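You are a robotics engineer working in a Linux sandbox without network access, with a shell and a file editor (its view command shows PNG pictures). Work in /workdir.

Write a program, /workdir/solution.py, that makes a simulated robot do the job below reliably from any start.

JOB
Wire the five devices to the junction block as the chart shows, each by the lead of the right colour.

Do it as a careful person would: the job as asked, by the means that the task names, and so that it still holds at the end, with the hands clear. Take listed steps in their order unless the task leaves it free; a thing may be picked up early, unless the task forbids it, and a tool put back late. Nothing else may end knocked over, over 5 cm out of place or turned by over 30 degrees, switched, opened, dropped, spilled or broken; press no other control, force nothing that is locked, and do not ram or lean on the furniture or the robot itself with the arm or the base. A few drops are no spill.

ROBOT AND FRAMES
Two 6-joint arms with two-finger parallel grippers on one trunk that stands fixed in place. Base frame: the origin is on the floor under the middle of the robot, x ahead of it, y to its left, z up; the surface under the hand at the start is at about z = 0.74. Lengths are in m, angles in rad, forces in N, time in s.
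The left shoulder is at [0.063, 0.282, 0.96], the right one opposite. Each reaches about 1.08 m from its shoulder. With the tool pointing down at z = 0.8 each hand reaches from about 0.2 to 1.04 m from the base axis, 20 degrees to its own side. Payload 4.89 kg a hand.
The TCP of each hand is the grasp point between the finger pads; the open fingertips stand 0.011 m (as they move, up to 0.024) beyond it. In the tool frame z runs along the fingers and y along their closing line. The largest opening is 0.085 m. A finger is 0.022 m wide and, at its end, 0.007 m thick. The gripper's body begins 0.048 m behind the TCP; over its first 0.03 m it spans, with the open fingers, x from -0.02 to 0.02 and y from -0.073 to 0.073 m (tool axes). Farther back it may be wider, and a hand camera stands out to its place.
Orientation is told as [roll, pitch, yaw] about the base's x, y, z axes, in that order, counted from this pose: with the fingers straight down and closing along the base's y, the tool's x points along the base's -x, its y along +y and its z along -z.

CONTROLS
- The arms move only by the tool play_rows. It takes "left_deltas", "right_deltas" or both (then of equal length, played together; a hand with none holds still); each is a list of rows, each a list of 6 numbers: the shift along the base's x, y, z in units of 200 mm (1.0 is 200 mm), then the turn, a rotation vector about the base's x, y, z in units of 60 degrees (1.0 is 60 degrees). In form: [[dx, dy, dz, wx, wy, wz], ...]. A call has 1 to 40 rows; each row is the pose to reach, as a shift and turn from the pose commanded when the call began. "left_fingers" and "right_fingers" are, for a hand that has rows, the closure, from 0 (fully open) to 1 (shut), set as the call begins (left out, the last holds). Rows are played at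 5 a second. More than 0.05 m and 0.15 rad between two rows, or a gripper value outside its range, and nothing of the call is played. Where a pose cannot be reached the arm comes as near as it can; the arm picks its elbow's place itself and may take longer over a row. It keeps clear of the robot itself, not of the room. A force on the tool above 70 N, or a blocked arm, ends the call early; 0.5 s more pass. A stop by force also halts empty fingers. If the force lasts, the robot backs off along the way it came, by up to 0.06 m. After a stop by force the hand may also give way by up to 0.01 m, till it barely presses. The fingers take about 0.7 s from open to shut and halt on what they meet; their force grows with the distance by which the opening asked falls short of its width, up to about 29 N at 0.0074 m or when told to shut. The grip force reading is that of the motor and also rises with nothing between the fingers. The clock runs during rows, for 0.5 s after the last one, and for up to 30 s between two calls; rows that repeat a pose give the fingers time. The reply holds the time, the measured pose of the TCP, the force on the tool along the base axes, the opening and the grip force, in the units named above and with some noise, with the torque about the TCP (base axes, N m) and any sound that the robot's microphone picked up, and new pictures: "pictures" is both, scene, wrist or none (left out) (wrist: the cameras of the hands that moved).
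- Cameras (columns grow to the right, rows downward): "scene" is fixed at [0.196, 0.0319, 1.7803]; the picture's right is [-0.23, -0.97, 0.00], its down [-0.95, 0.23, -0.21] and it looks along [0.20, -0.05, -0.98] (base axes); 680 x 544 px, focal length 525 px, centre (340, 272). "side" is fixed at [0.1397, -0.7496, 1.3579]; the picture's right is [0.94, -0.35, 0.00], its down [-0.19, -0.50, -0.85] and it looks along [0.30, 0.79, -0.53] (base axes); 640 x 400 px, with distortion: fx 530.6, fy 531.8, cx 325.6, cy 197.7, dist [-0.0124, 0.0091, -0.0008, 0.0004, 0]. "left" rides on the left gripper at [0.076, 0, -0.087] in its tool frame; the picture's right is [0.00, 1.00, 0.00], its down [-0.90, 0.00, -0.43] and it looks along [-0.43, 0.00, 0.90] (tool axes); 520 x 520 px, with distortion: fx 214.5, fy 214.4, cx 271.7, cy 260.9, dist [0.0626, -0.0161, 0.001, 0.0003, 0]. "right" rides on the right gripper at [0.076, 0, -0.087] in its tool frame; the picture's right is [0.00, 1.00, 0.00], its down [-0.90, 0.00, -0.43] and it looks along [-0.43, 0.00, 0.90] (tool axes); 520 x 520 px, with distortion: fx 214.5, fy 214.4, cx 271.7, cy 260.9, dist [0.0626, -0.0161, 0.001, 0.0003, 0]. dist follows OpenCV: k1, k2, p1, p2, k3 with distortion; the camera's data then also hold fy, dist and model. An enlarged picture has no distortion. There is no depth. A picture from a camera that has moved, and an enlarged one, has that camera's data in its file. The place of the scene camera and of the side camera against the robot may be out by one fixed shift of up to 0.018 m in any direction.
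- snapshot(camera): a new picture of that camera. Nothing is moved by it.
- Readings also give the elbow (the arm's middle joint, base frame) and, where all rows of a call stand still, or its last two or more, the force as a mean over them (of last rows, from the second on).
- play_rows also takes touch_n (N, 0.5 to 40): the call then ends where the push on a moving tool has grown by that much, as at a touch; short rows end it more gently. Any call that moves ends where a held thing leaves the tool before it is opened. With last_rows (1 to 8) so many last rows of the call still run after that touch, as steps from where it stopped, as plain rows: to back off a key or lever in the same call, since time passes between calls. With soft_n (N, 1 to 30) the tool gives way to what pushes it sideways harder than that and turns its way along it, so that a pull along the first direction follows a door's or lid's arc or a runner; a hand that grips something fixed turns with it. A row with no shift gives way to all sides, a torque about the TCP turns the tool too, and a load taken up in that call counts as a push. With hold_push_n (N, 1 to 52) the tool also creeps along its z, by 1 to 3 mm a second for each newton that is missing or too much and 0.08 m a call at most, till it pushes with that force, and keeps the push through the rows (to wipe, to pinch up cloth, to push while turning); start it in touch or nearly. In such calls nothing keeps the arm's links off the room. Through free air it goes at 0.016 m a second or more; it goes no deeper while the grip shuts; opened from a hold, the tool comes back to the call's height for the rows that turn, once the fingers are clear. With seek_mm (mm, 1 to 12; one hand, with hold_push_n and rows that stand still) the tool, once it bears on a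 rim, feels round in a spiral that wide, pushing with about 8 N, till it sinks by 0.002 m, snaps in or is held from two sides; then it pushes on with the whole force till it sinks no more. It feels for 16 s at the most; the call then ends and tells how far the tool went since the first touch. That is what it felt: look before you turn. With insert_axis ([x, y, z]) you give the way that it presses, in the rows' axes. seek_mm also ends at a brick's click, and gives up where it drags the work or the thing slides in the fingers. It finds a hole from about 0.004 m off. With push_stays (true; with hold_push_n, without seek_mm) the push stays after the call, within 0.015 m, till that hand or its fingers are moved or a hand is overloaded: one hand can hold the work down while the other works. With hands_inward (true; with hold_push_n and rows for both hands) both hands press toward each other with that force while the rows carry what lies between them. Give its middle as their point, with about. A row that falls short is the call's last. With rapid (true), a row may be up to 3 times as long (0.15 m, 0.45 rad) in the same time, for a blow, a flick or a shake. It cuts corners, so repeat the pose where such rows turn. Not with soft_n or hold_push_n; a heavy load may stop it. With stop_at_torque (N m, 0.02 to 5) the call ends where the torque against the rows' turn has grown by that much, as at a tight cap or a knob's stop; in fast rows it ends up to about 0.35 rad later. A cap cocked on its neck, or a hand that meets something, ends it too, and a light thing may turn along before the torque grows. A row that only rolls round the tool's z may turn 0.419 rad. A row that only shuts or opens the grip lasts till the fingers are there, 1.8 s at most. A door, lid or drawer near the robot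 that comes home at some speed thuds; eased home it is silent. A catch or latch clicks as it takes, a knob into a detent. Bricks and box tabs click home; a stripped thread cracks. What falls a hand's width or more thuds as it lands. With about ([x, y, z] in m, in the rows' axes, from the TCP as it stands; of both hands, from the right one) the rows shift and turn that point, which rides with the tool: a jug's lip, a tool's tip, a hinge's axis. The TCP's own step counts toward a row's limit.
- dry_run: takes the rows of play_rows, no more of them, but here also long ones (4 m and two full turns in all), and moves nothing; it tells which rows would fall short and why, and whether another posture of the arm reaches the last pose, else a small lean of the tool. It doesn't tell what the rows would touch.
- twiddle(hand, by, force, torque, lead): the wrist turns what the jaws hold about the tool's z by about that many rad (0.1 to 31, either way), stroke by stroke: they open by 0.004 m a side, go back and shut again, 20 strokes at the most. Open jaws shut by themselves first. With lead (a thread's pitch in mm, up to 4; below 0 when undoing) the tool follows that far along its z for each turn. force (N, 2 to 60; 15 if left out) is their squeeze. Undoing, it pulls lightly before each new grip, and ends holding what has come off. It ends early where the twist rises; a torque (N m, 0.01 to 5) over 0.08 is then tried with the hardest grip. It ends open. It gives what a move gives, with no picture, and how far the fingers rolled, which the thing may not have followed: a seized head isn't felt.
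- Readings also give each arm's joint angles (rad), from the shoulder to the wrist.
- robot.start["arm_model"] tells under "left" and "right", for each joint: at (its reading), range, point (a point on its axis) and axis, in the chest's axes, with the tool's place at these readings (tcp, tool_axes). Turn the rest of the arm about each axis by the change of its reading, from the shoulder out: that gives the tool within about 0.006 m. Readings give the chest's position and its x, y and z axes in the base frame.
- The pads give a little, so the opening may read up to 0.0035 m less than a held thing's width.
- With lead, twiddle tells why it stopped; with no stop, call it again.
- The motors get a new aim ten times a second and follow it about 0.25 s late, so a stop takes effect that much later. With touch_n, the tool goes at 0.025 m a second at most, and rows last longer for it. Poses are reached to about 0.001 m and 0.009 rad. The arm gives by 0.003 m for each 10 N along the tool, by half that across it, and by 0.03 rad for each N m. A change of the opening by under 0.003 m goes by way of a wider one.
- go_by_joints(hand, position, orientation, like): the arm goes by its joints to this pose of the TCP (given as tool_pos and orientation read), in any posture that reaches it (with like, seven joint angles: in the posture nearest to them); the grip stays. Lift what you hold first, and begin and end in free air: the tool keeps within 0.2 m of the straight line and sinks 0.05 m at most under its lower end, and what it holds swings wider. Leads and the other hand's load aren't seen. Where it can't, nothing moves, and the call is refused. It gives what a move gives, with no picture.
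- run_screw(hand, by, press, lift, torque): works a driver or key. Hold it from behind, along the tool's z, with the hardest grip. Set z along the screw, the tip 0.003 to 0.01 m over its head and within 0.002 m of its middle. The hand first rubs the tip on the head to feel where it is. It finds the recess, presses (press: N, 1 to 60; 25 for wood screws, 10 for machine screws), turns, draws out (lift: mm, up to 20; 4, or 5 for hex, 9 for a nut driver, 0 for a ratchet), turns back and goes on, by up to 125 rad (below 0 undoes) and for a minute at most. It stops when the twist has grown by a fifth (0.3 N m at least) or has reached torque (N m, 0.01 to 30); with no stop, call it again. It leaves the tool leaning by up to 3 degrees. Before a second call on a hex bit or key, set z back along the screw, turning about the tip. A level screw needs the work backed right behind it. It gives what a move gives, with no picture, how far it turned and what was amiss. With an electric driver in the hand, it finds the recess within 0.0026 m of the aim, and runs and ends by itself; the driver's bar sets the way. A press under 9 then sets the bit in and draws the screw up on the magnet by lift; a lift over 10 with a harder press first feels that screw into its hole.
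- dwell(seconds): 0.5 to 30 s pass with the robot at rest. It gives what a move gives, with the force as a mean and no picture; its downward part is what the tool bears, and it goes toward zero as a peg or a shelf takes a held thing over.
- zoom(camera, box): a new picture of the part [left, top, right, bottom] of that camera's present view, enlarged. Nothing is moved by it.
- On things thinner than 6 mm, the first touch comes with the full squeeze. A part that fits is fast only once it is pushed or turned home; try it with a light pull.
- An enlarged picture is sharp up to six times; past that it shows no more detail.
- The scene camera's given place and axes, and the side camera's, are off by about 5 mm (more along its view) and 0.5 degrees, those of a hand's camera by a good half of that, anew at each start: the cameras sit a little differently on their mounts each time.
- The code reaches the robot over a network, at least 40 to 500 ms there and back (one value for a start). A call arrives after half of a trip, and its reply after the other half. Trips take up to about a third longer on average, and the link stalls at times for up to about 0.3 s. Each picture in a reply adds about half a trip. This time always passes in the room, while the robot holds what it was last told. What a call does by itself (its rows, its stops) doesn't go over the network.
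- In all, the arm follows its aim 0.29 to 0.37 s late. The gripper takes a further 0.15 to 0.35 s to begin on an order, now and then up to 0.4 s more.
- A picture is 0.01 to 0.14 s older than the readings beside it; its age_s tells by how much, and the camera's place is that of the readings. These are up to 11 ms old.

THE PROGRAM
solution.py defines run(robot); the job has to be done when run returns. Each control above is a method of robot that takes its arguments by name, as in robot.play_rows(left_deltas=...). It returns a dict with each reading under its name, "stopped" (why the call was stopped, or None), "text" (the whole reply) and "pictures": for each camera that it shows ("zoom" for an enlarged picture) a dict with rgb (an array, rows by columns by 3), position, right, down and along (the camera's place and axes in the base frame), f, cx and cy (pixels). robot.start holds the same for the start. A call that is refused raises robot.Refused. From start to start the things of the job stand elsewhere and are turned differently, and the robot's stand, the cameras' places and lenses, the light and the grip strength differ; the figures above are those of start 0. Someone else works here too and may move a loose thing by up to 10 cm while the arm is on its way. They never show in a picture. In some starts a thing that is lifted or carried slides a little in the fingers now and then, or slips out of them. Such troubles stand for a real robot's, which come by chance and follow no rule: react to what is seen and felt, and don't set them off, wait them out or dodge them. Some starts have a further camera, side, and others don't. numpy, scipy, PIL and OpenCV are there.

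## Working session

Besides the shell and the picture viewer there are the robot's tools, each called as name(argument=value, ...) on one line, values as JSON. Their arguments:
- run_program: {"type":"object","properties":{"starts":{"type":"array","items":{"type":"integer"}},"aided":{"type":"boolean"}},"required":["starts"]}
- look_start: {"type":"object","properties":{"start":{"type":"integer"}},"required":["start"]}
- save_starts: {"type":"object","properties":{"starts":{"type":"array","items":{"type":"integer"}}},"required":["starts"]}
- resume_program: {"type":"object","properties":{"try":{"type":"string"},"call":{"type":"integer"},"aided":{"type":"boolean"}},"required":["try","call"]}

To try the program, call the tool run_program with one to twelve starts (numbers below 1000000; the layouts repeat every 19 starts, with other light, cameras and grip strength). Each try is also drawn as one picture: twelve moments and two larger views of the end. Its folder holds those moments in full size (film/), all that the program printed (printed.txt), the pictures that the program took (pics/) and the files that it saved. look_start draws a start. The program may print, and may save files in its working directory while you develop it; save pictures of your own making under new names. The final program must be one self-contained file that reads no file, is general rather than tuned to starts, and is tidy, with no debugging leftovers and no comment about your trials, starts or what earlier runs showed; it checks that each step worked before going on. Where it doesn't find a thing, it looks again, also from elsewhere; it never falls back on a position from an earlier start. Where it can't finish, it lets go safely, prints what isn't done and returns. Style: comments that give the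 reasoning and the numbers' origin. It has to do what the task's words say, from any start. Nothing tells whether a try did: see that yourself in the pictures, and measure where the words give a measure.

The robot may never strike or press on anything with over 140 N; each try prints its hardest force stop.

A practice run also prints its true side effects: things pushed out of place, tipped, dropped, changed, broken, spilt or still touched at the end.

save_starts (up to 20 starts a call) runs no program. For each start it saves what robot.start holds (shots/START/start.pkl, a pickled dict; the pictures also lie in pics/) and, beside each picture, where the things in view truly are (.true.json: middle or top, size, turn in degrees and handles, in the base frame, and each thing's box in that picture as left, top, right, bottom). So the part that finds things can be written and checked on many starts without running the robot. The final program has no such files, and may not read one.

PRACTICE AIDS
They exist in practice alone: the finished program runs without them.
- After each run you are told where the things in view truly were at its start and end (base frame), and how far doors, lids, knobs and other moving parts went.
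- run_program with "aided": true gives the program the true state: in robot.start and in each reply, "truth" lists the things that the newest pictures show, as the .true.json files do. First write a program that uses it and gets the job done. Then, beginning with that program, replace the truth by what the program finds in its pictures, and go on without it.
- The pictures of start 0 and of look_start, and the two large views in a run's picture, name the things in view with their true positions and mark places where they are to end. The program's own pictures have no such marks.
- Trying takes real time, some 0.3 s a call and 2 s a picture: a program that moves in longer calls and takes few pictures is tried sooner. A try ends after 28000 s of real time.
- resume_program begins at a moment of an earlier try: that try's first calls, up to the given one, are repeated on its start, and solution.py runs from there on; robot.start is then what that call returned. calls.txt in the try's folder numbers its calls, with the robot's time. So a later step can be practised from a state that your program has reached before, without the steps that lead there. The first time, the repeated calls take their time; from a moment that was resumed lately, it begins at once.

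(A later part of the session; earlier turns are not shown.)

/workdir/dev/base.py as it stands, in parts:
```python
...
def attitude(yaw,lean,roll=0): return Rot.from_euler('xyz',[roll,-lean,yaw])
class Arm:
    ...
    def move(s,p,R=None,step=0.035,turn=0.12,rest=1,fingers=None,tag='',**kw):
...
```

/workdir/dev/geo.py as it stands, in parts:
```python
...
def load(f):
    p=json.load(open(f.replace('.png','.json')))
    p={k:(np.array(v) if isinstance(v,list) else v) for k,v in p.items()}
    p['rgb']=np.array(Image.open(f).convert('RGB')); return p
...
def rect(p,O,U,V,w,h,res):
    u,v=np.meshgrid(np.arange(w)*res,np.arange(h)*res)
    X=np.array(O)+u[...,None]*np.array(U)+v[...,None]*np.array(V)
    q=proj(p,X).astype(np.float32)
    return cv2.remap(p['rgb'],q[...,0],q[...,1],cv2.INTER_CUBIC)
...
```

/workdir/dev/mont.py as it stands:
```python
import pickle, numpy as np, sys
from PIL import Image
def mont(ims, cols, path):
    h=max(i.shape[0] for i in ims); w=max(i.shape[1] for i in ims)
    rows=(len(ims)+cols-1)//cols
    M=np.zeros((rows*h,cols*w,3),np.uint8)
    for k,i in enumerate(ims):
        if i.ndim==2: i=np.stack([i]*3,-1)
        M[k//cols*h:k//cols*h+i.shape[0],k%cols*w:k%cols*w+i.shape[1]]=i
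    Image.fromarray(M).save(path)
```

View /workdir/runs/003_start0/film.png

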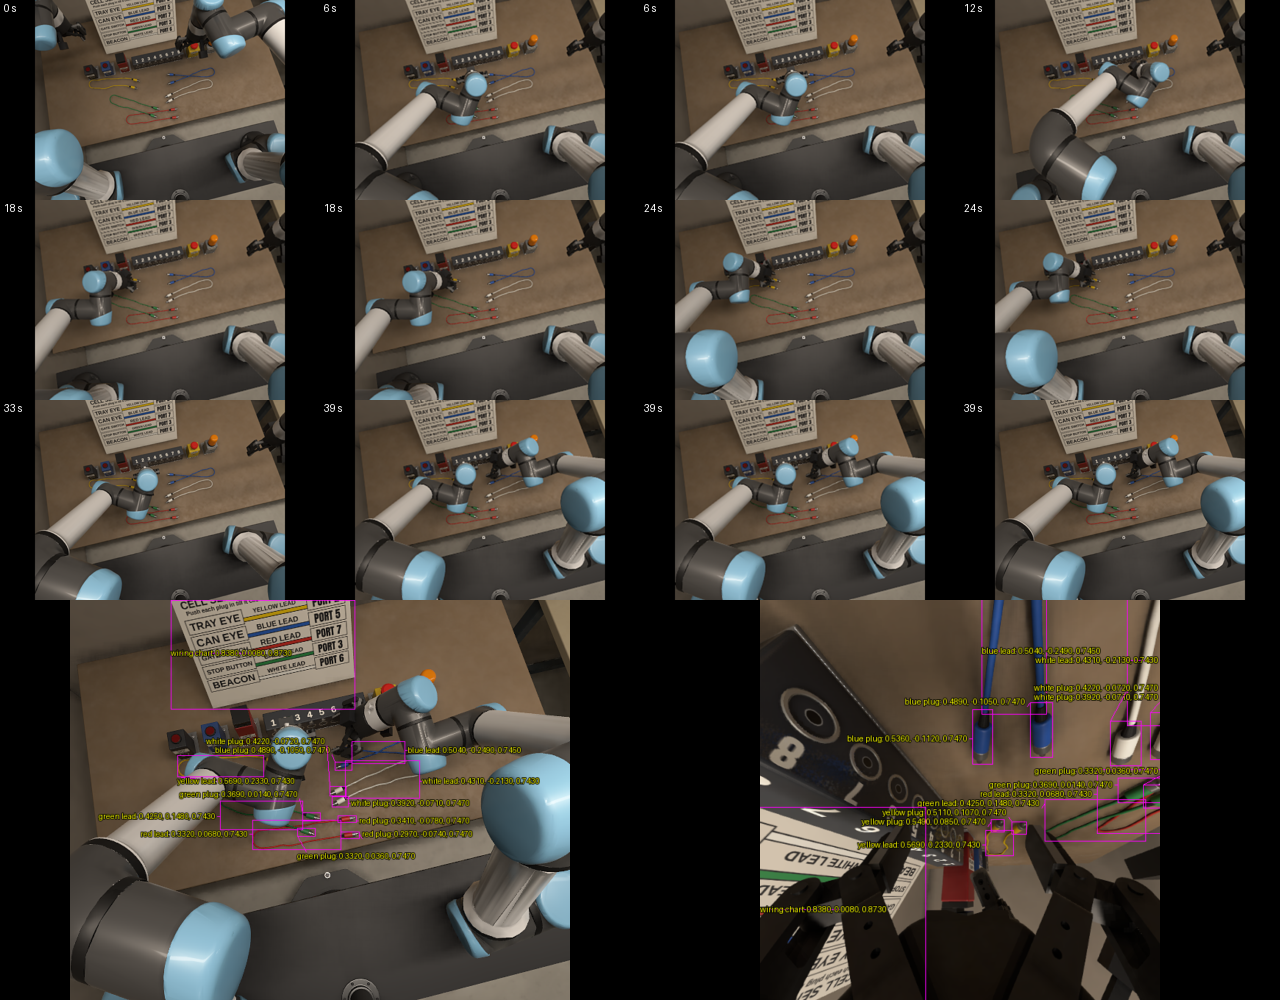

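```bash
cd /workdir/dev; python3 -c "
from geo import *
D='../runs/003_start0/'
import glob
fs=[D+'pics/014_left.png',D+'pics/027_zoom.png',D+'pics/028_right.png',D+'pics/030_zoom.png']
mont([np.array(Image.open(f).convert('RGB')) for f in fs],2,'../v/a.png')
"
```

```text
(no output)
```

View /workdir/v/a.png

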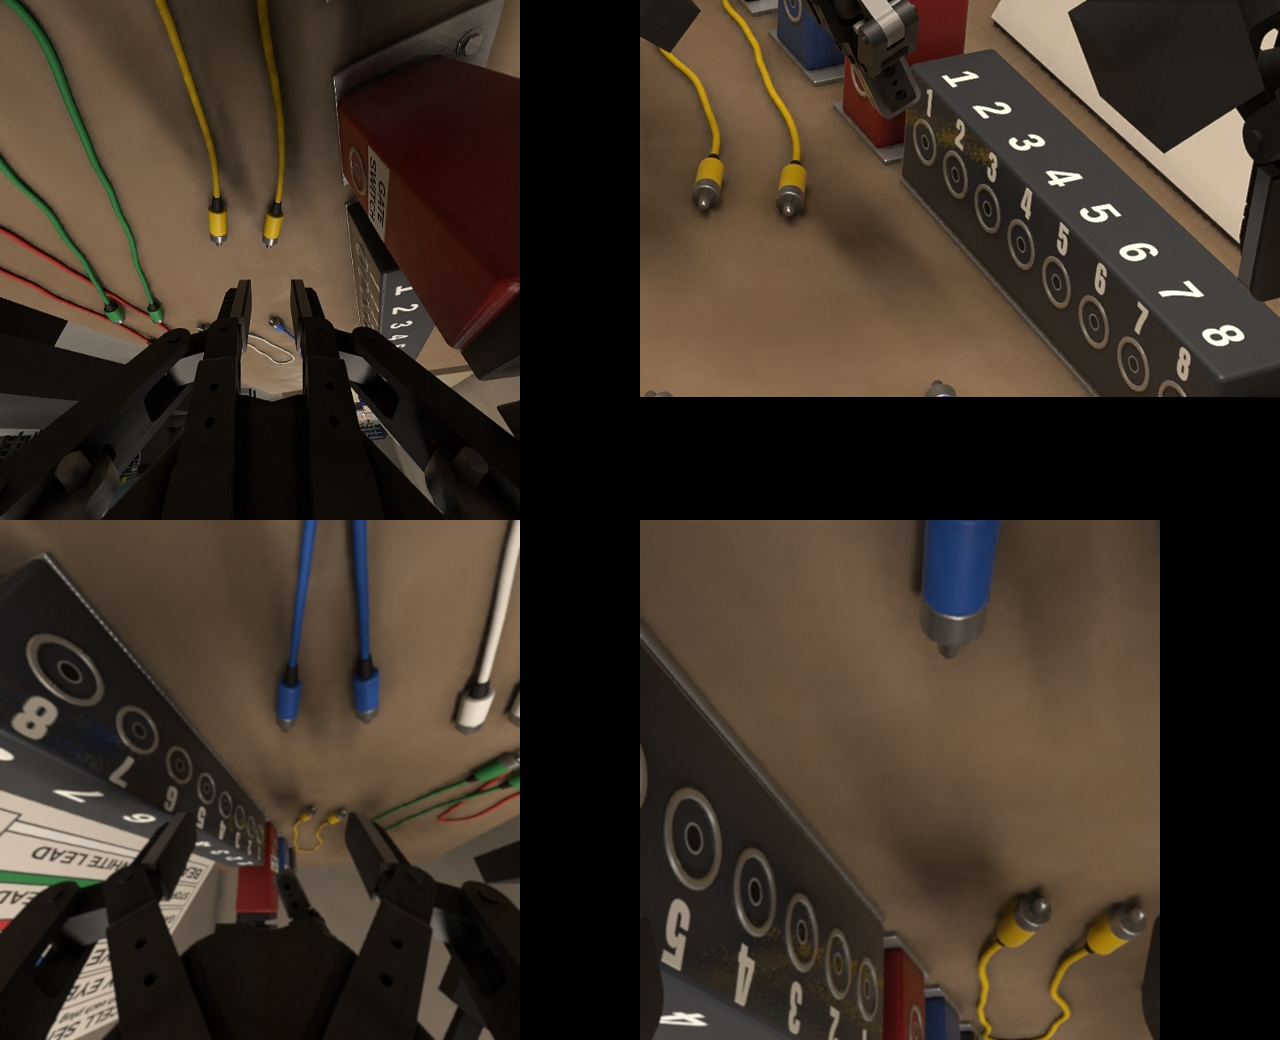

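```bash
cd /workdir; cat dev/base.py > solution.py; cat >> solution.py <<'E'
def run(robot):
    L=Arm(robot,'left');Rr=Arm(robot,'right')
    L.move([0.5,0.2,0.86],attitude(0,0),fingers=0.71)
    Rr.move([0.5,-0.25,1.0],attitude(1.0,0.6))
    Rr.move([0.5,-0.12,0.96],attitude(np.pi/2,1.1),rest=3)
    L.move(L.p,rest=3)
    robot.zoom(camera='right',box=[180,150,360,330])
    robot.zoom(camera='right',box=[130,170,410,450])
    Rr.move([0.5,-0.12,1.0],attitude(np.pi/2,1.4),rest=3)
    robot.zoom(camera='right',box=[150,60,390,300])
    L.move(L.p,attitude(np.pi/2,0),rest=3)
    robot.zoom(camera='right',box=[150,60,390,300])
    L.move(L.p,attitude(-np.pi/2,0),rest=3)
    robot.zoom(camera='right',box=[150,60,390,300])
    for yaw in (-np.pi/2,0):
      for f in (0.5,0.71,0.83):
        L.move(L.p,attitude(yaw,0),rest=4,fingers=f)
        robot.zoom(camera='right',box=[235,115,305,185])
E
```

```text
(no output)
```

run_program(starts=[3])

```text
start 3: the program ran to its end; ended at 43 s after 24 calls; force stops 0; side effects: none; picture: runs/004_start3/film.png
truly, at the start (base frame, m): yellow lead middle [0.435, 0.133, 0.743]; yellow plug middle [0.433, -0.013, 0.747], turned 130.0 degrees; yellow plug middle [0.477, -0.007, 0.747], turned 54.0 degrees; blue lead middle [0.341, -0.169, 0.743]; blue plug middle [0.303, -0.029, 0.747], turned 29.0 degrees; blue plug middle [0.347, -0.024, 0.747], turned 59.0 degrees; red lead middle [0.296, 0.289, 0.744]; red plug middle [0.266, 0.138, 0.747], turned 79.0 degrees; red plug middle [0.312, 0.156, 0.748], turned -163.0 degrees; green lead middle [0.36, 0.223, 0.744]; green plug middle [0.367, 0.084, 0.747], turned 27.0 degrees; green plug middle [0.386, 0.078, 0.747], turned 6.0 degrees; white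 lead middle [0.488, -0.285, 0.743]; white plug middle [0.42, -0.156, 0.747], turned 159.0 degrees; white plug middle [0.461, -0.141, 0.747], turned 51.0 degrees; wiring chart middle [0.765, 0.039, 0.873], turned -93.0 degrees
truly, at the end (base frame, m): yellow lead middle [0.435, 0.133, 0.743]; yellow plug middle [0.433, -0.013, 0.747], turned 130.0 degrees; yellow plug middle [0.477, -0.007, 0.747], turned 54.0 degrees; blue lead middle [0.341, -0.169, 0.743]; blue plug middle [0.303, -0.029, 0.747], turned 29.0 degrees; blue plug middle [0.347, -0.024, 0.747], turned 59.0 degrees; red lead middle [0.296, 0.289, 0.744]; red plug middle [0.266, 0.138, 0.747], turned 79.0 degrees; red plug middle [0.312, 0.156, 0.748], turned -163.0 degrees; green lead middle [0.36, 0.223, 0.744]; green plug middle [0.367, 0.084, 0.747], turned 27.0 degrees; green plug middle [0.386, 0.078, 0.747], turned 6.0 degrees; white lead middle [0.488, -0.285, 0.743]; white plug middle [0.42, -0.156, 0.747], turned 159.0 degrees; white plug middle [0.461, -0.141, 0.747], turned 51.0 degrees; wiring chart middle [0.765, 0.039, 0.873], turned -93.0 degrees
 3.1 left [0.4997, 0.2002, 0.8616] [0.0, 0.0, 0.0] F [0.1, 0.0, 0.6] T [-0.01, 0.0, 0.03] w 0.0243 0.1 None []
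 6.2 right [0.4993, -0.2504, 1.0007] [-0.007, -0.6, 1.002] F [0.4, 0.2, 0.6] T [-0.02, -0.01, -0.03] w 0.0852 0.1 None []
 9.0 right [0.5017, -0.1211, 0.9603] [0.004, -1.1, 1.566] F [1.0, 0.6, -0.4] T [-0.01, 0.03, 0.01] w 0.0852 0.0 None []
 10.7 left [0.4998, 0.2003, 0.8618] [0.0, 0.0, 0.0] F [-0.1, 0.3, 0.7] T [0.01, -0.01, -0.02] w 0.0243 0.0 None []
 13.3 right [0.5005, -0.1212, 0.9996] [0.01, -1.398, 1.559] F [0.7, -0.2, -0.4] T [0.0, -0.03, 0.01] w 0.0852 0.1 None []
 17.8 left [0.5002, 0.1999, 0.8602] [0.002, 0.0, 1.571] F [-0.6, -1.0, 1.0] T [0.01, -0.01, 0.01] w 0.0243 0.1 None []
 25.0 left [0.5003, 0.1998, 0.8599] [-0.003, 0.0, -1.571] F [0.0, -0.5, 0.1] T [0.0, 0.0, 0.01] w 0.0243 0.0 None []
 27.5 left [0.5003, 0.1998, 0.8599] [-0.003, 0.0, -1.571] F [-0.1, 0.1, -0.7] T [0.0, 0.01, 0.04] w 0.0425 0.1 None []
 30.0 left [0.5003, 0.1998, 0.8599] [-0.003, 0.0, -1.571] F [0.6, 0.6, 0.8] T [-0.01, 0.05, 0.0] w 0.0245 0.0 None []
 32.6 left [0.5003, 0.1998, 0.8599] [-0.003, 0.0, -1.571] F [0.3, -0.2, -0.5] T [0.0, 0.02, 0.02] w 0.0143 0.0 None []
 37.3 left [0.5001, 0.1998, 0.8599] [-0.002, 0.0, -0.002] F [0.3, -0.3, -0.2] T [-0.06, -0.05, -0.02] w 0.0423 0.1 None []
 40.0 left [0.5001, 0.1998, 0.8599] [-0.002, 0.0, -0.002] F [-0.2, 0.3, -0.4] T [0.01, -0.02, -0.01] w 0.0243 0.2 None []
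 42.6 left [0.5001, 0.1998, 0.8599] [-0.002, 0.0, -0.002] F [0.5, -0.2, -0.8] T [-0.01, -0.02, 0.03] w 0.0143 0.0 None []
```

```bash
cd /workdir/dev; python3 -c "
from geo import *
fs=sorted(glob.glob('../runs/004_start3/pics/*zoom.png'))
ps=[load(f) for f in fs]
def grid(im,res,x0,z0,st):
    im=(255*(im/255.)**0.55).astype(np.uint8).copy()
    for k in np.arange(-30,40):
        u=int(round((k*st-x0)/res)); v=int(round((z0-k*st)/res))
        if 0<=u<im.shape[1]: im[::4,u]=(0,255,0); cv2.putText(im,str(int(round(k*st*1000))),(u+1,12),0,0.35,(255,0,0))
        if 0<=v<im.shape[0]: im[v,::4]=(0,255,0); cv2.putText(im,str(int(round(k*st*1000))),(1,v-1),0,0.35,(255,0,0))
    return im
ims=[grid(rect(p,[0.5-0.13,0.2,0.86+0.24],[1,0,0],[0,0,-1],520,560,0.0005),0.0005,-0.13,0.24,0.02) for p in ps[2:5]]
ims+=[grid(rect(p,[0.5-0.052,0.2,0.86+0.06],[1,0,0],[0,0,-1],520,500,0.0002),0.0002,-0.052,0.06,0.01) for p in (ps[6],ps[7],ps[10])]
mont(ims,3,'../v/a.png')
"
```

```text
(no output)
```

View /workdir/v/a.png

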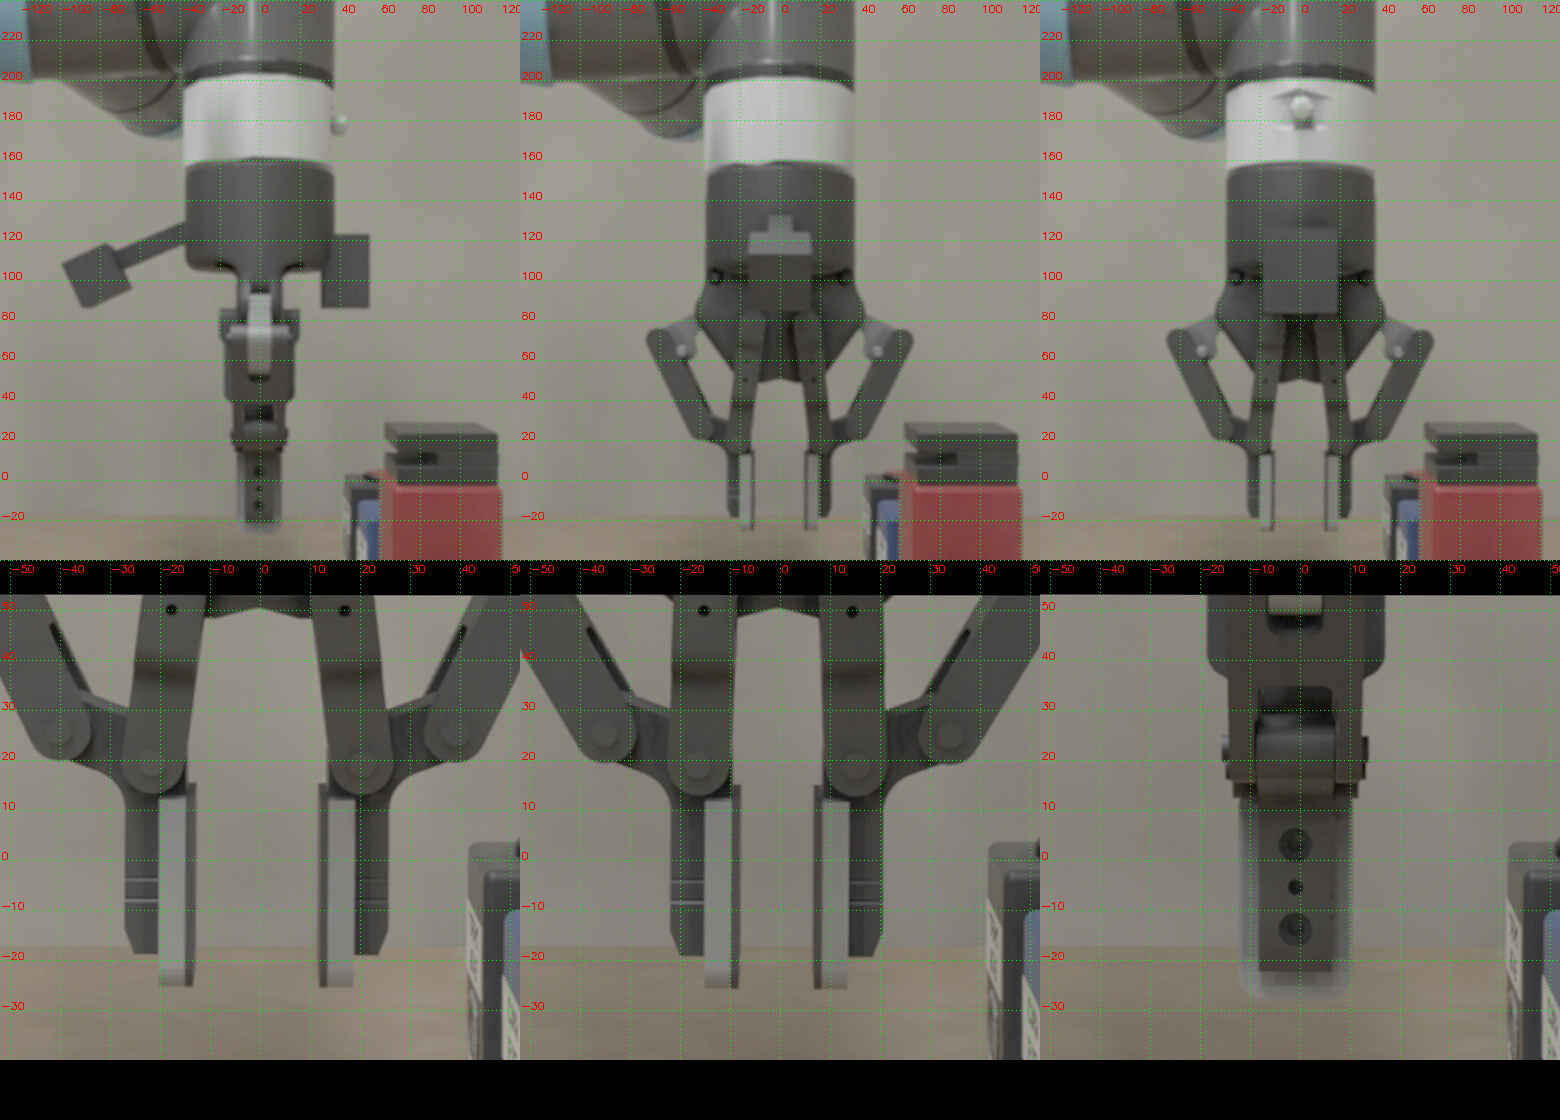

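```bash
cd /workdir; cat dev/base.py > solution.py; cat >> solution.py <<'E'
def run(robot):
    L=Arm(robot,'left');Rr=Arm(robot,'right')
    Rr.move([0.45,-0.45,1.05])
    th=0.42
    yaw=np.radians(-118);a=np.array([np.cos(yaw),np.sin(yaw),0]);up=np.array([0,0,1.])
    c=np.array([0.511,0.107,0.747])-0.004*a
    g=c-0.007*a+0.0204*up
    L.move([0.5,0.1,0.95],attitude(yaw,th),fingers=0.7)
    L.move(g+0.05*up,attitude(yaw,th),pictures='wrist',rest=2)
    robot.zoom(camera='left',box=[190,170,350,330])
    L.move(g+0.008*up,step=0.015)
    L.move(g-0.005*up,step=0.002,touch_n=3,tag='touch',pictures='wrist')
    L.move(L.p+0.001*up,rest=2)
    print('grasp height',L.p)
    off=L.p[2]-0.747
    L.move(L.p,fingers=1.0,rest=5,pictures='wrist',tag='closed')
    robot.zoom(camera='left',box=[220,235,325,340])
    L.move(L.p+0.04*up,step=0.015,rest=2,tag='lift')
    robot.zoom(camera='left',box=[220,235,325,340])
    S=np.array([0.610,0.054-0.033,0.777])
    ex=np.array([1.,0,0])
    pre=S-(0.007+0.029+0.012)*ex+off*up
    L.move(pre-0.04*ex+0.02*up,attitude(0,th),step=0.02,turn=0.1,pictures='both')
    L.move(pre,step=0.01,rest=2,pictures='wrist')
    robot.zoom(camera='left',box=[220,235,325,340])
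    robot.zoom(camera='side',box=[330,160,490,260])
    Rr.move([0.5,-0.2,0.9],attitude(1.3,0.6))
    Rr.move([0.52,-0.1,0.80],attitude(1.3,0.6),pictures='wrist')
    robot.zoom(camera='right',box=[190,210,330,350])
    print([t for t in Rr.r['truth'] if 'yellow' in t['name']])
E
```

```text
(no output)
```

run_program(starts=[0], aided=true)

```text
start 0: the program ran to its end; ended at 32 s after 18 calls; force stops 0; side effects: ey yellow lead a is still touched; picture: runs/005_start0/film.png
truly, at the start (base frame, m): yellow lead middle [0.569, 0.233, 0.743]; yellow plug middle [0.511, 0.107, 0.747], turned 101.0 degrees; yellow plug middle [0.549, 0.085, 0.747], turned 1.0 degrees; blue lead middle [0.504, -0.249, 0.745]; blue plug middle [0.489, -0.105, 0.747], turned -8.0 degrees; blue plug middle [0.536, -0.112, 0.747], turned -126.0 degrees; red lead middle [0.332, 0.068, 0.743]; red plug middle [0.297, -0.074, 0.747], turned 99.0 degrees; red plug middle [0.341, -0.078, 0.747], turned 136.0 degrees; green lead middle [0.425, 0.148, 0.743]; green plug middle [0.332, 0.036, 0.747], turned -66.0 degrees; green plug middle [0.369, 0.014, 0.747], turned 23.0 degrees; white lead middle [0.431, -0.213, 0.743]; white plug middle [0.392, -0.071, 0.747], turned 172.0 degrees; white plug middle [0.422, -0.072, 0.747], turned 76.0 degrees; wiring chart middle [0.838, 0.008, 0.873], turned -90.0 degrees
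truly, at the end (base frame, m): yellow lead middle [0.514, 0.138, 0.75]; yellow plug middle [0.573, 0.022, 0.778], turned -113.0 degrees; yellow plug middle [0.603, 0.045, 0.747], turned 6.0 degrees; blue lead middle [0.504, -0.249, 0.745]; blue plug middle [0.489, -0.105, 0.747], turned -8.0 degrees; blue plug middle [0.536, -0.112, 0.747], turned -126.0 degrees; red lead middle [0.331, 0.068, 0.743]; red plug middle [0.297, -0.074, 0.747], turned 100.0 degrees; red plug middle [0.341, -0.078, 0.747], turned 134.0 degrees; green lead middle [0.435, 0.128, 0.743]; green plug middle [0.332, 0.036, 0.747], turned -54.0 degrees; green plug middle [0.364, -0.008, 0.747], turned 79.0 degrees; white lead middle [0.431, -0.213, 0.743]; white plug middle [0.392, -0.071, 0.747], turned 172.0 degrees; white plug middle [0.422, -0.072, 0.747], turned 76.0 degrees; wiring chart middle [0.838, 0.008, 0.873], turned -90.0 degrees
 2.6 right [0.4504, -0.4499, 1.05] [0.001, 0.0, 0.0] F [0.3, 0.4, -0.5] T [-0.01, -0.04, -0.03] w 0.0852 0.2 None []
 7.1 left [0.4999, 0.1, 0.9497] [0.002, -0.419, -2.061] F [-0.1, 0.8, -0.3] T [-0.02, 0.01, -0.02] w 0.0253 0.1 None []
 9.0 left [0.5163, 0.1171, 0.8162] [0.002, -0.421, -2.061] F [0.3, 0.1, 0.3] T [0.0, 0.04, 0.02] w 0.0253 0.1 None []
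 10.8 left [0.516, 0.1161, 0.7754] [0.0, -0.421, -2.061] F [-0.3, -0.6, -0.1] T [0.0, -0.02, 0.01] w 0.0253 0.0 None []
touch 12.7 left [0.516, 0.116, 0.7664] [0.0, -0.421, -2.061] F [0.7, -0.7, 1.0] T [-0.01, 0.0, -0.02] w 0.0253 0.1 stopped in row 7 (left hand): the force on the tool changed by as much as was asked; the commanded pose now lies on the row's line, as far along as the tool got ["stopped in row 7 (left hand): the force on the tool changed by as much as was asked; the commanded pose now lies on the row's line, as far along as the tool got"]
 14.1 left [0.5162, 0.116, 0.7673] [0.002, -0.421, -2.061] F [-0.3, 1.0, 0.0] T [0.03, 0.01, 0.02] w 0.0253 0.1 None []
grasp height [0.516  0.116  0.7674]
closed 16.4 left [0.5162, 0.116, 0.7673] [0.002, -0.421, -2.061] F [-0.3, 0.2, -0.3] T [0.03, 0.0, 0.02] w 0.0142 28.4 None []
lift 18.4 left [0.516, 0.116, 0.8078] [0.002, -0.421, -2.061] F [-0.3, 0.3, 0.3] T [-0.02, 0.03, -0.01] w 0.0142 28.6 None []
 23.6 left [0.5224, 0.022, 0.8176] [0.001, -0.426, 0.0] F [0.5, 0.2, -0.9] T [-0.01, 0.0, -0.01] w 0.0142 28.7 None []
 25.9 left [0.5621, 0.0217, 0.7975] [0.0, -0.424, -0.002] F [0.1, -0.4, -0.6] T [-0.03, 0.01, -0.02] w 0.0142 28.9 None []
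 29.5 right [0.5005, -0.1992, 0.9007] [0.002, -0.599, 1.297] F [-0.2, 0.4, 0.0] T [-0.01, -0.04, 0.0] w 0.0852 0.0 None []
 31.4 right [0.5201, -0.0998, 0.7999] [0.002, -0.601, 1.297] F [0.1, -0.2, -0.6] T [0.0, 0.02, -0.01] w 0.0852 0.0 None []
[{'name': 'yellow lead', 'centre': [0.514, 0.138, 0.75], 'corners': [[0.442, 0.205, 0.745], [0.529, 0.025, 0.775], [0.603, 0.068, 0.747], [0.474, 0.23, 0.743]], 'top_z': 0.777}, {'name': 'yellow plug', 'centre': [0.573, 0.022, 0.778], 'size': [0.014, 0.014, 0.05], 'yaw': -113.0, 'tilt': 91, 'foot_top_z': [0.77, 0.785]}, {'name': 'yellow plug', 'centre': [0.603, 0.045, 0.747], 'size': [0.014, 0.014, 0.05], 'yaw': 6.0, 'tilt': 91, 'foot_top_z': [0.739, 0.755]}]
```

```bash
cd /workdir/dev; cat > sheet.py <<'E'
import sys,glob
from geo import *
d=sys.argv[1]; sel=sys.argv[2:]
fs=sorted(glob.glob(f'../runs/{d}*/pics/*.png'))
fs=[f for f in fs if not f.split('/')[-1].startswith('000')]
if sel:
    lo,hi=int(sel[0]),int(sel[1]); fs=[f for f in fs if lo<=int(f.split('/')[-1].split('_')[0])<=hi]
ims=[]
for f in fs:
    im=Image.open(f).convert('RGB'); im.thumbnail((440,440)); im=np.array(im)
    cv2.putText(im,f.split('/')[-1][:-4],(4,16),0,0.55,(0,255,0),1); ims.append(im)
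mont(ims,4,'../v/a.png')
E
python3 sheet.py 005
```

```text
(no output)
```

View /workdir/v/a.png

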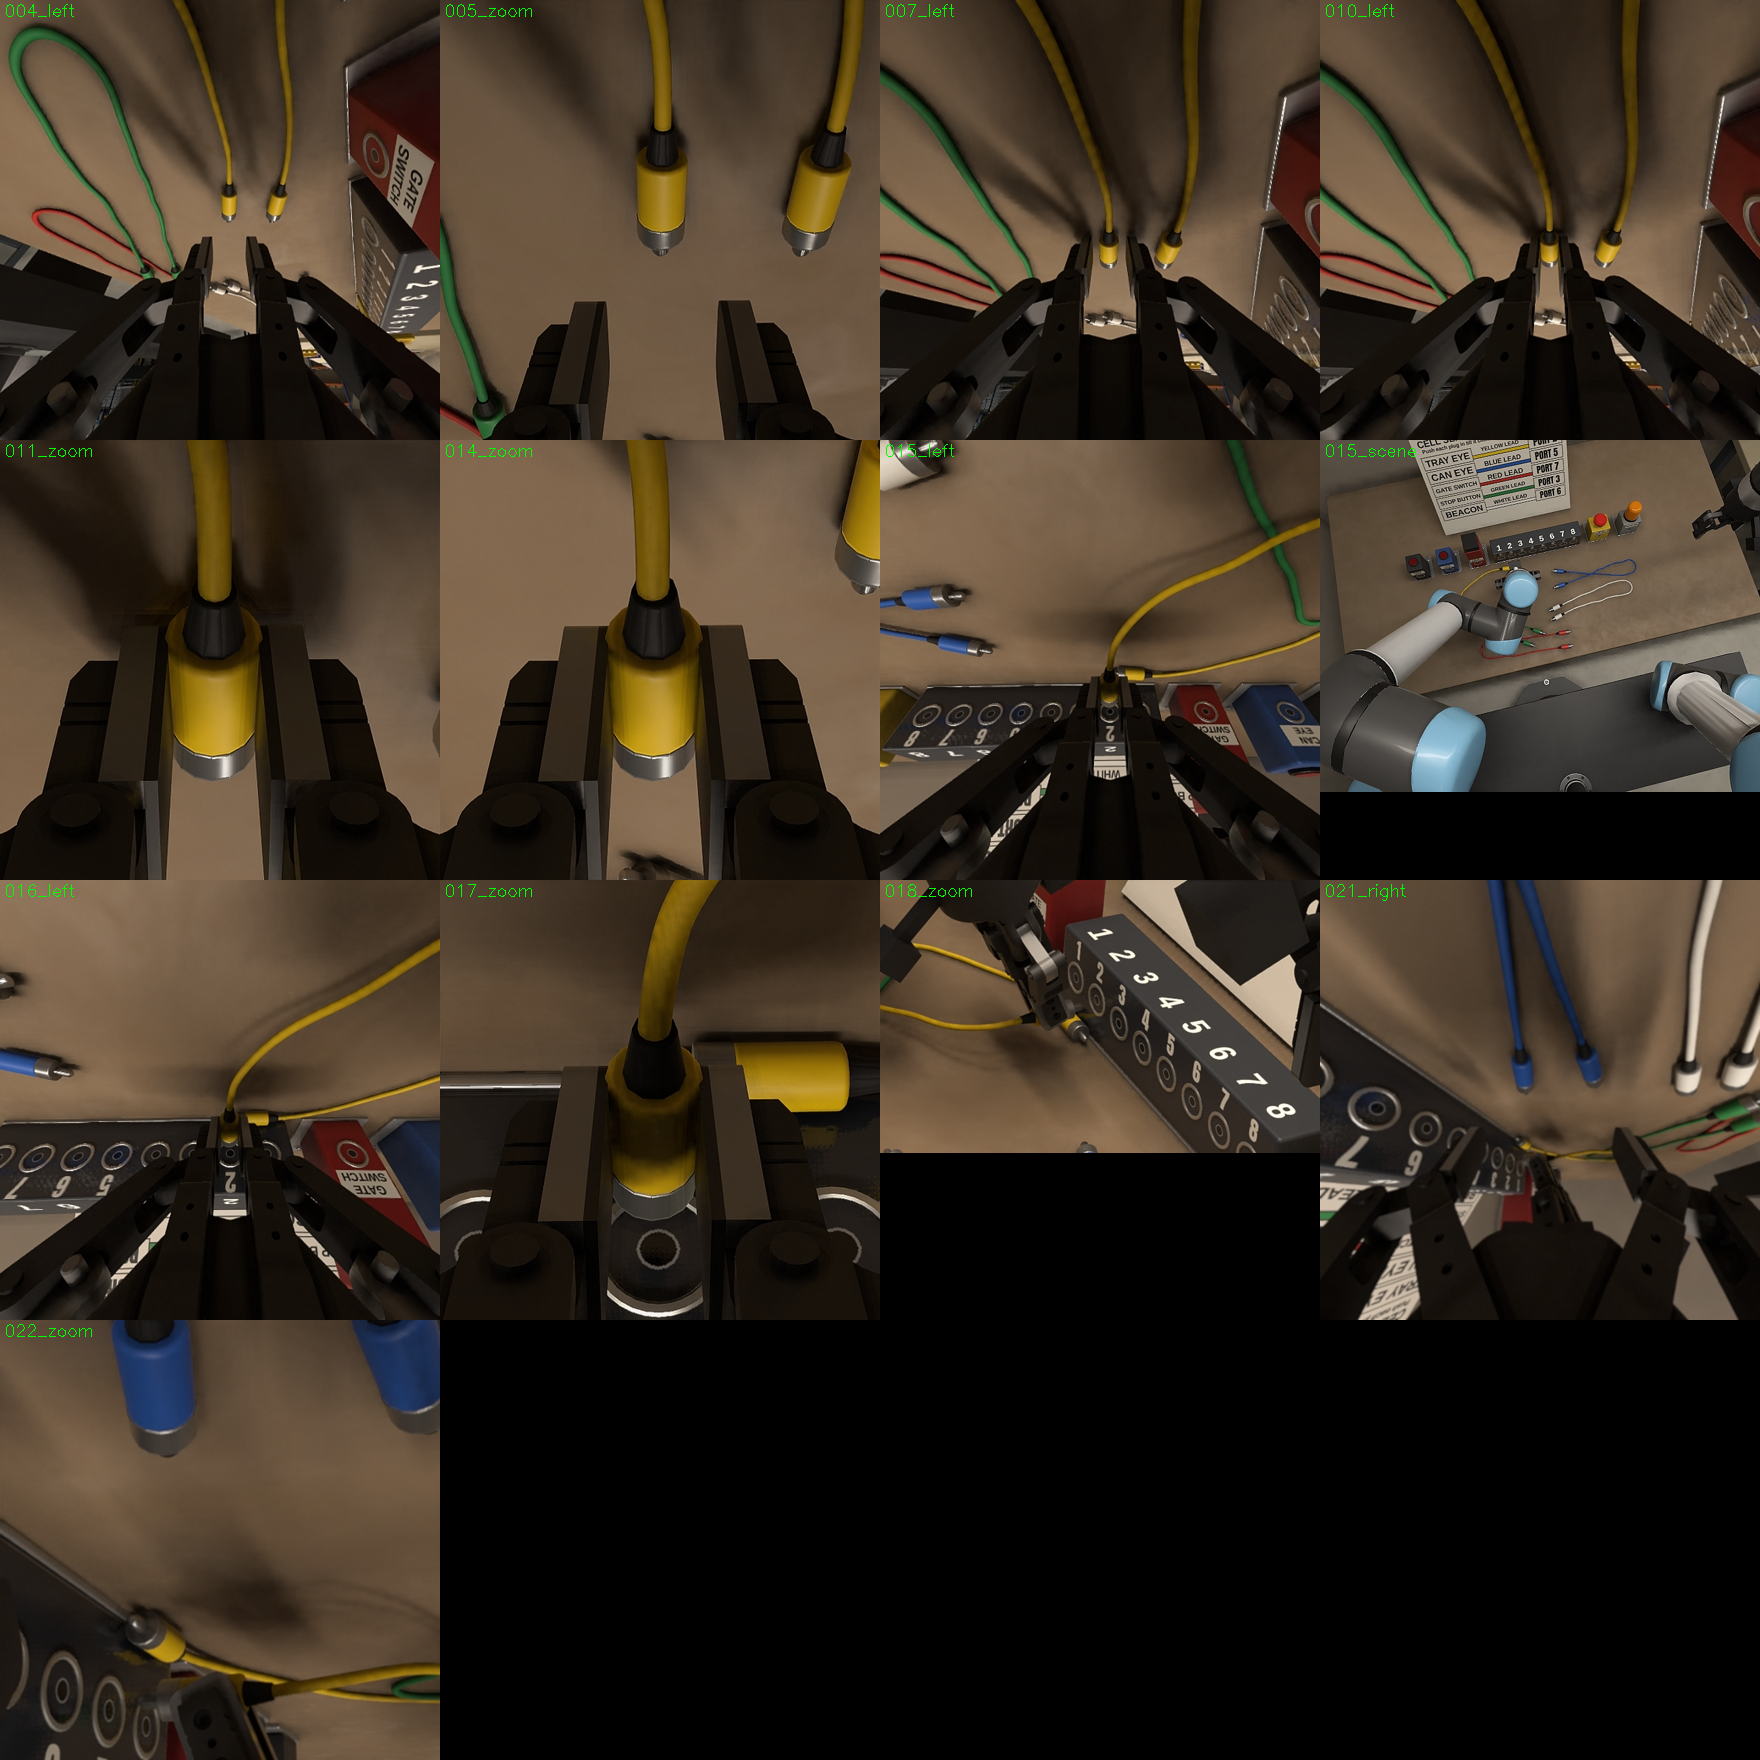

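```bash
cd /workdir; cat runs/005_start0/calls.txt | tr '\n' ';'; cat dev/base.py > solution.py; cat >> solution.py <<'E'
def run(robot):
    L=Arm(robot,'left');ex=np.array([1.,0,0])
    L.move(L.p+0.008*ex,step=0.004,rest=2)
    for k in range(20):
        r=L.move(L.p+0.001*ex,rest=2)
        if k%4==3: robot.zoom(camera='left',box=[220,235,325,340])
        if r['left_wrist_force'][0]<-22: break
    robot.zoom(camera='side',box=[370,190,450,240])
    for k in range(6):
        r=L.move(L.p-0.001*ex,rest=2)
        if r['left_wrist_force'][0]>5: break
    L.move(L.p,fingers=0.7,rest=3)
    L.move(L.p+[-0.01,0,0.05],rest=2,pictures='wrist')
    robot.zoom(camera='side',box=[370,190,450,240])
E
```

```text
1 2.6 s play_rows;2 7.1 s play_rows;3 9.0 s play_rows;4 9.2 s zoom;5 10.8 s play_rows;6 12.7 s play_rows;7 14.1 s play_rows;8 16.4 s play_rows;9 16.6 s zoom;10 18.4 s play_rows;11 18.4 s zoom;12 23.6 s play_rows;13 25.9 s play_rows;14 26.0 s zoom;15 26.2 s zoom;16 29.5 s play_rows;17 31.4 s play_rows;18 31.6 s zoom;
```

resume_program(try="005_start0", call=13, aided=true)

```text
start 0: the program ran to its end; ended at 59 s after 29 calls; force stops 0; side effects: none; picture: runs/006_start0/film.png
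truly, at the start (base frame, m): yellow lead middle [0.569, 0.233, 0.743]; yellow plug middle [0.511, 0.107, 0.747], turned 101.0 degrees; yellow plug middle [0.549, 0.085, 0.747], turned 1.0 degrees; blue lead middle [0.504, -0.249, 0.745]; blue plug middle [0.489, -0.105, 0.747], turned -8.0 degrees; blue plug middle [0.536, -0.112, 0.747], turned -126.0 degrees; red lead middle [0.332, 0.068, 0.743]; red plug middle [0.297, -0.074, 0.747], turned 99.0 degrees; red plug middle [0.341, -0.078, 0.747], turned 136.0 degrees; green lead middle [0.425, 0.148, 0.743]; green plug middle [0.332, 0.036, 0.747], turned -66.0 degrees; green plug middle [0.369, 0.014, 0.747], turned 23.0 degrees; white lead middle [0.431, -0.213, 0.743]; white plug middle [0.392, -0.071, 0.747], turned 172.0 degrees; white plug middle [0.422, -0.072, 0.747], turned 76.0 degrees; wiring chart middle [0.838, 0.008, 0.873], turned -90.0 degrees
truly, at the end (base frame, m): yellow lead middle [0.522, 0.14, 0.75]; yellow plug middle [0.59, 0.022, 0.778], turned -154.0 degrees; yellow plug middle [0.603, 0.053, 0.747], turned 15.0 degrees; blue lead middle [0.504, -0.249, 0.745]; blue plug middle [0.489, -0.105, 0.747], turned -8.0 degrees; blue plug middle [0.536, -0.112, 0.747], turned -126.0 degrees; red lead middle [0.331, 0.068, 0.743]; red plug middle [0.297, -0.074, 0.747], turned 100.0 degrees; red plug middle [0.341, -0.078, 0.747], turned 140.0 degrees; green lead middle [0.437, 0.13, 0.743]; green plug middle [0.331, 0.036, 0.747], turned -156.0 degrees; green plug middle [0.365, -0.002, 0.747], turned 73.0 degrees; white lead middle [0.431, -0.213, 0.743]; white plug middle [0.392, -0.071, 0.747], turned 172.0 degrees; white plug middle [0.422, -0.072, 0.747], turned 76.0 degrees;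 wiring chart middle [0.838, 0.008, 0.873], turned -90.0 degrees
.0] F [-0.9, -0.1, -0.4] T [0.03, -0.01, 0.0] w 0.0138 28.9 None []
 32.8 left [0.574, 0.0213, 0.7967] [-0.003, -0.419, -0.002] F [0.6, 0.0, 0.4] T [0.0, 0.0, -0.02] w 0.0138 28.9 None []
 34.3 left [0.5742, 0.0212, 0.7968] [-0.003, -0.417, 0.0] F [-2.4, 0.8, 0.3] T [0.02, 0.01, -0.02] w 0.0138 28.6 None []
 35.6 left [0.5744, 0.0212, 0.7968] [-0.004, -0.414, -0.002] F [-7.0, -0.7, 1.0] T [-0.04, 0.11, -0.02] w 0.0138 29.0 None []
 36.9 left [0.5744, 0.0213, 0.7969] [-0.004, -0.414, -0.002] F [-5.8, 0.1, 0.7] T [-0.01, 0.1, 0.01] w 0.0138 28.7 None []
 38.2 left [0.5745, 0.0212, 0.7969] [-0.004, -0.412, -0.002] F [-9.4, -0.1, 0.6] T [-0.03, 0.14, -0.03] w 0.0138 28.5 None []
 39.7 left [0.5747, 0.0213, 0.7967] [-0.002, -0.409, -0.002] F [-10.9, 1.3, 1.0] T [0.05, 0.18, 0.04] w 0.0138 28.6 None []
 41.0 left [0.5749, 0.0213, 0.7969] [0.0, -0.405, -0.002] F [-13.9, 1.6, 0.1] T [0.03, 0.26, 0.04] w 0.0138 28.5 None []
 42.3 left [0.575, 0.0214, 0.7969] [-0.002, -0.403, -0.003] F [-16.3, 0.5, -0.2] T [-0.02, 0.34, 0.02] w 0.0138 29.0 None []
 43.6 left [0.5754, 0.0212, 0.7966] [-0.002, -0.4, -0.004] F [-19.8, 1.7, 0.8] T [0.03, 0.38, 0.04] w 0.0138 28.7 None []
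 45.1 left [0.5754, 0.0212, 0.7966] [-0.002, -0.4, -0.004] F [-19.5, 1.5, 1.0] T [0.01, 0.35, 0.01] w 0.0138 28.7 None []
 46.4 left [0.5756, 0.0211, 0.7965] [0.0, -0.398, -0.004] F [-21.7, 1.9, 1.2] T [0.04, 0.38, 0.04] w 0.0138 28.1 None []
 47.8 left [0.5759, 0.0213, 0.7963] [-0.001, -0.396, -0.005] F [-24.0, 1.4, 1.6] T [0.01, 0.42, -0.01] w 0.0138 28.9 None []
 49.2 left [0.5759, 0.0215, 0.7961] [-0.002, -0.398, -0.004] F [-22.7, 1.6, 1.8] T [0.04, 0.38, 0.03] w 0.0138 28.7 None []
 50.5 left [0.5801, 0.0225, 0.7982] [0.002, -0.414, 0.002] F [-10.8, 3.1, 4.1] T [0.07, 0.1, 0.08] w 0.0138 29.2 None []
 51.9 left [0.5801, 0.0224, 0.7981] [0.002, -0.416, 0.001] F [-8.8, 3.1, 3.1] T [0.06, 0.03, 0.08] w 0.0138 28.4 None []
 53.2 left [0.5801, 0.0224, 0.7981] [0.002, -0.417, 0.003] F [-5.1, 3.0, 1.0] T [0.11, 0.07, 0.09] w 0.0138 28.5 None []
 54.5 left [0.5801, 0.0224, 0.7981] [0.002, -0.419, 0.004] F [-2.2, 3.4, 0.6] T [0.09, -0.01, 0.1] w 0.0138 29.2 None []
 55.8 left [0.58, 0.0224, 0.798] [0.0, -0.421, 0.004] F [1.2, 3.2, 0.5] T [0.04, 0.0, 0.03] w 0.0138 29.1 None []
 57.7 left [0.5796, 0.0214, 0.7979] [0.0, -0.421, 0.004] F [0.5, -0.4, 0.4] T [0.01, 0.0, -0.04] w 0.0256 0.0 None []
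 59.3 left [0.569, 0.0221, 0.8474] [0.0, -0.421, 0.004] F [0.0, 0.2, 0.9] T [0.01, 0.02, 0.02] w 0.0256 0.0 None []
```

```bash
cd /workdir; cut -c1-200 runs/006_start0/printed.txt | head -6; grep -i -c click runs/006_start0/printed.txt; cd dev; python3 sheet.py 006 18 100
```

```text
 27.5 left [0.57, 0.0212, 0.7969] [-0.003, -0.419, -0.002] F [-0.6, 0.0, 0.1] T [-0.01, -0.01, 0.0] w 0.0138 28.8 None []
 28.8 left [0.5712, 0.0222, 0.7969] [-0.003, -0.419, -0.002] F [0.3, 0.8, 0.0] T [-0.05, -0.02, -0.03] w 0.0138 28.5 None []
 30.1 left [0.5722, 0.0218, 0.7969] [-0.003, -0.419, -0.002] F [0.3, -0.7, 0.1] T [0.01, 0.02, 0.02] w 0.0138 28.4 None []
 31.5 left [0.5733, 0.0216, 0.7979] [-0.003, -0.419, 0.0] F [-0.9, -0.1, -0.4] T [0.03, -0.01, 0.0] w 0.0138 28.9 None []
 32.8 left [0.574, 0.0213, 0.7967] [-0.003, -0.419, -0.002] F [0.6, 0.0, 0.4] T [0.0, 0.0, -0.02] w 0.0138 28.9 None []
 34.3 left [0.5742, 0.0212, 0.7968] [-0.003, -0.417, 0.0] F [-2.4, 0.8, 0.3] T [0.02, 0.01, -0.02] w 0.0138 28.6 None []
0
```

View /workdir/v/a.png

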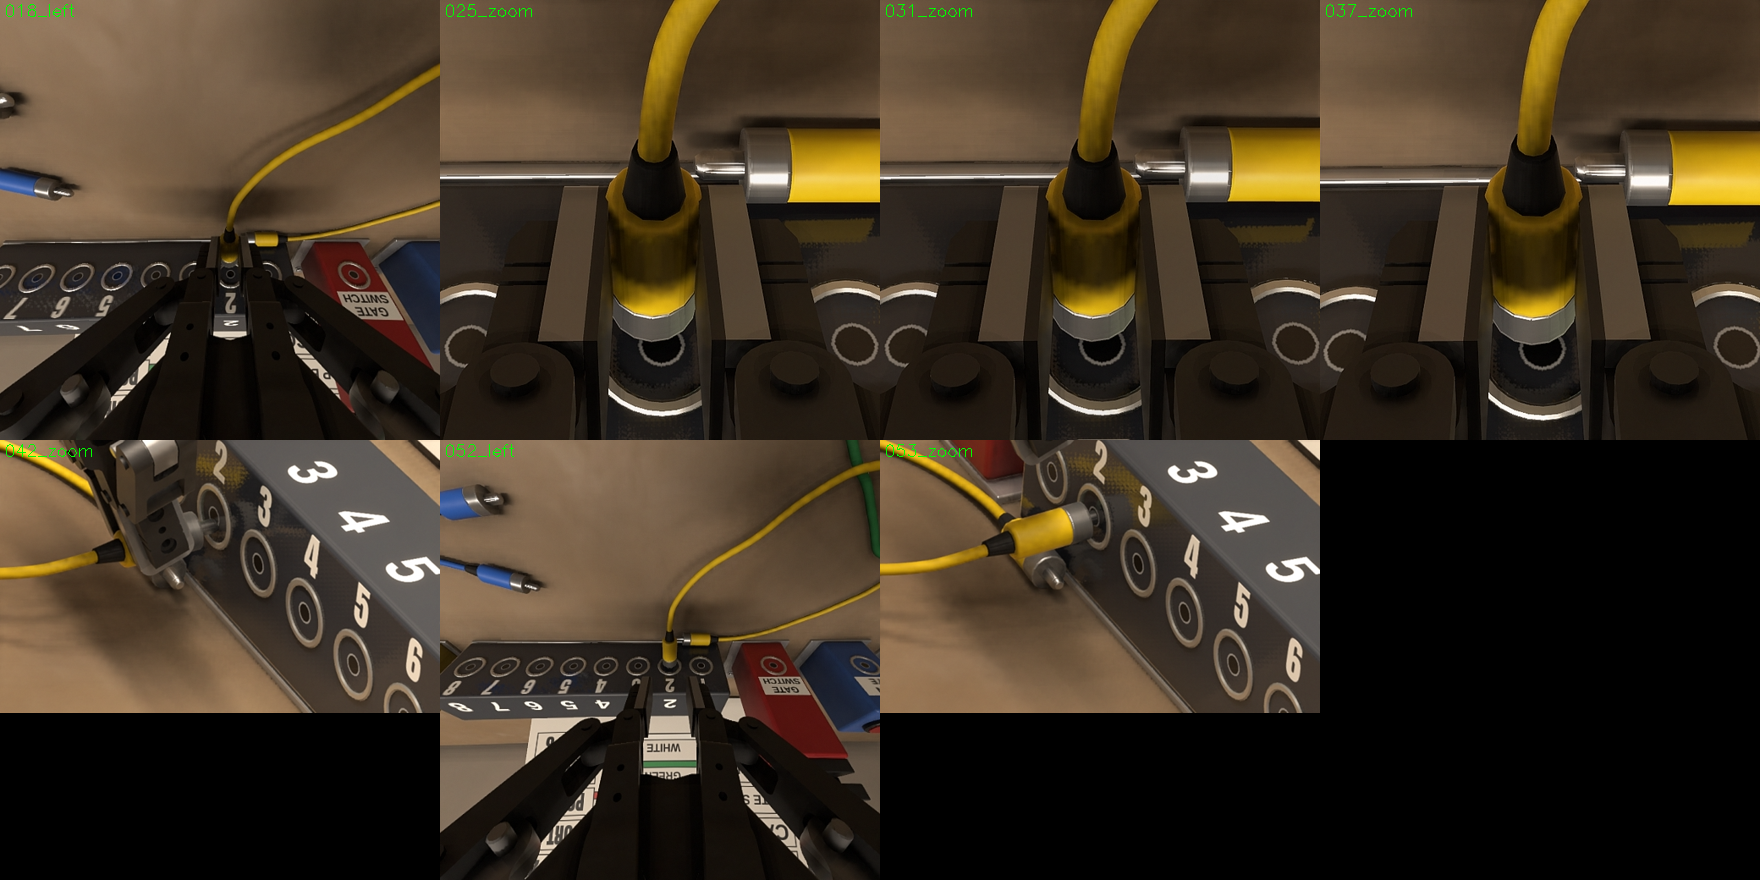

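```bash
cd /workdir; cat dev/base.py > solution.py; cat >> solution.py <<'E'
def run(robot):
    L=Arm(robot,'left');ex=np.array([1.,0,0])
    L.move(L.p+[0.010,0.0012,0.0008],step=0.004,rest=2)
    for k in range(24):
        r=L.move(L.p+0.001*ex,rest=2)
        if r['left_wrist_force'][0]<-30: break
    robot.zoom(camera='left',box=[220,235,325,340])
    robot.zoom(camera='side',box=[370,190,450,240])
    for k in range(16):
        r=L.move(L.p-0.001*ex,rest=2)
        if r['left_wrist_force'][0]>6: break
    L.move(L.p,fingers=0.7,rest=3)
    L.move(L.p+[-0.01,0,0.05],rest=2,pictures='wrist')
    robot.zoom(camera='side',box=[370,190,450,240])
E
```

```text
(no output)
```

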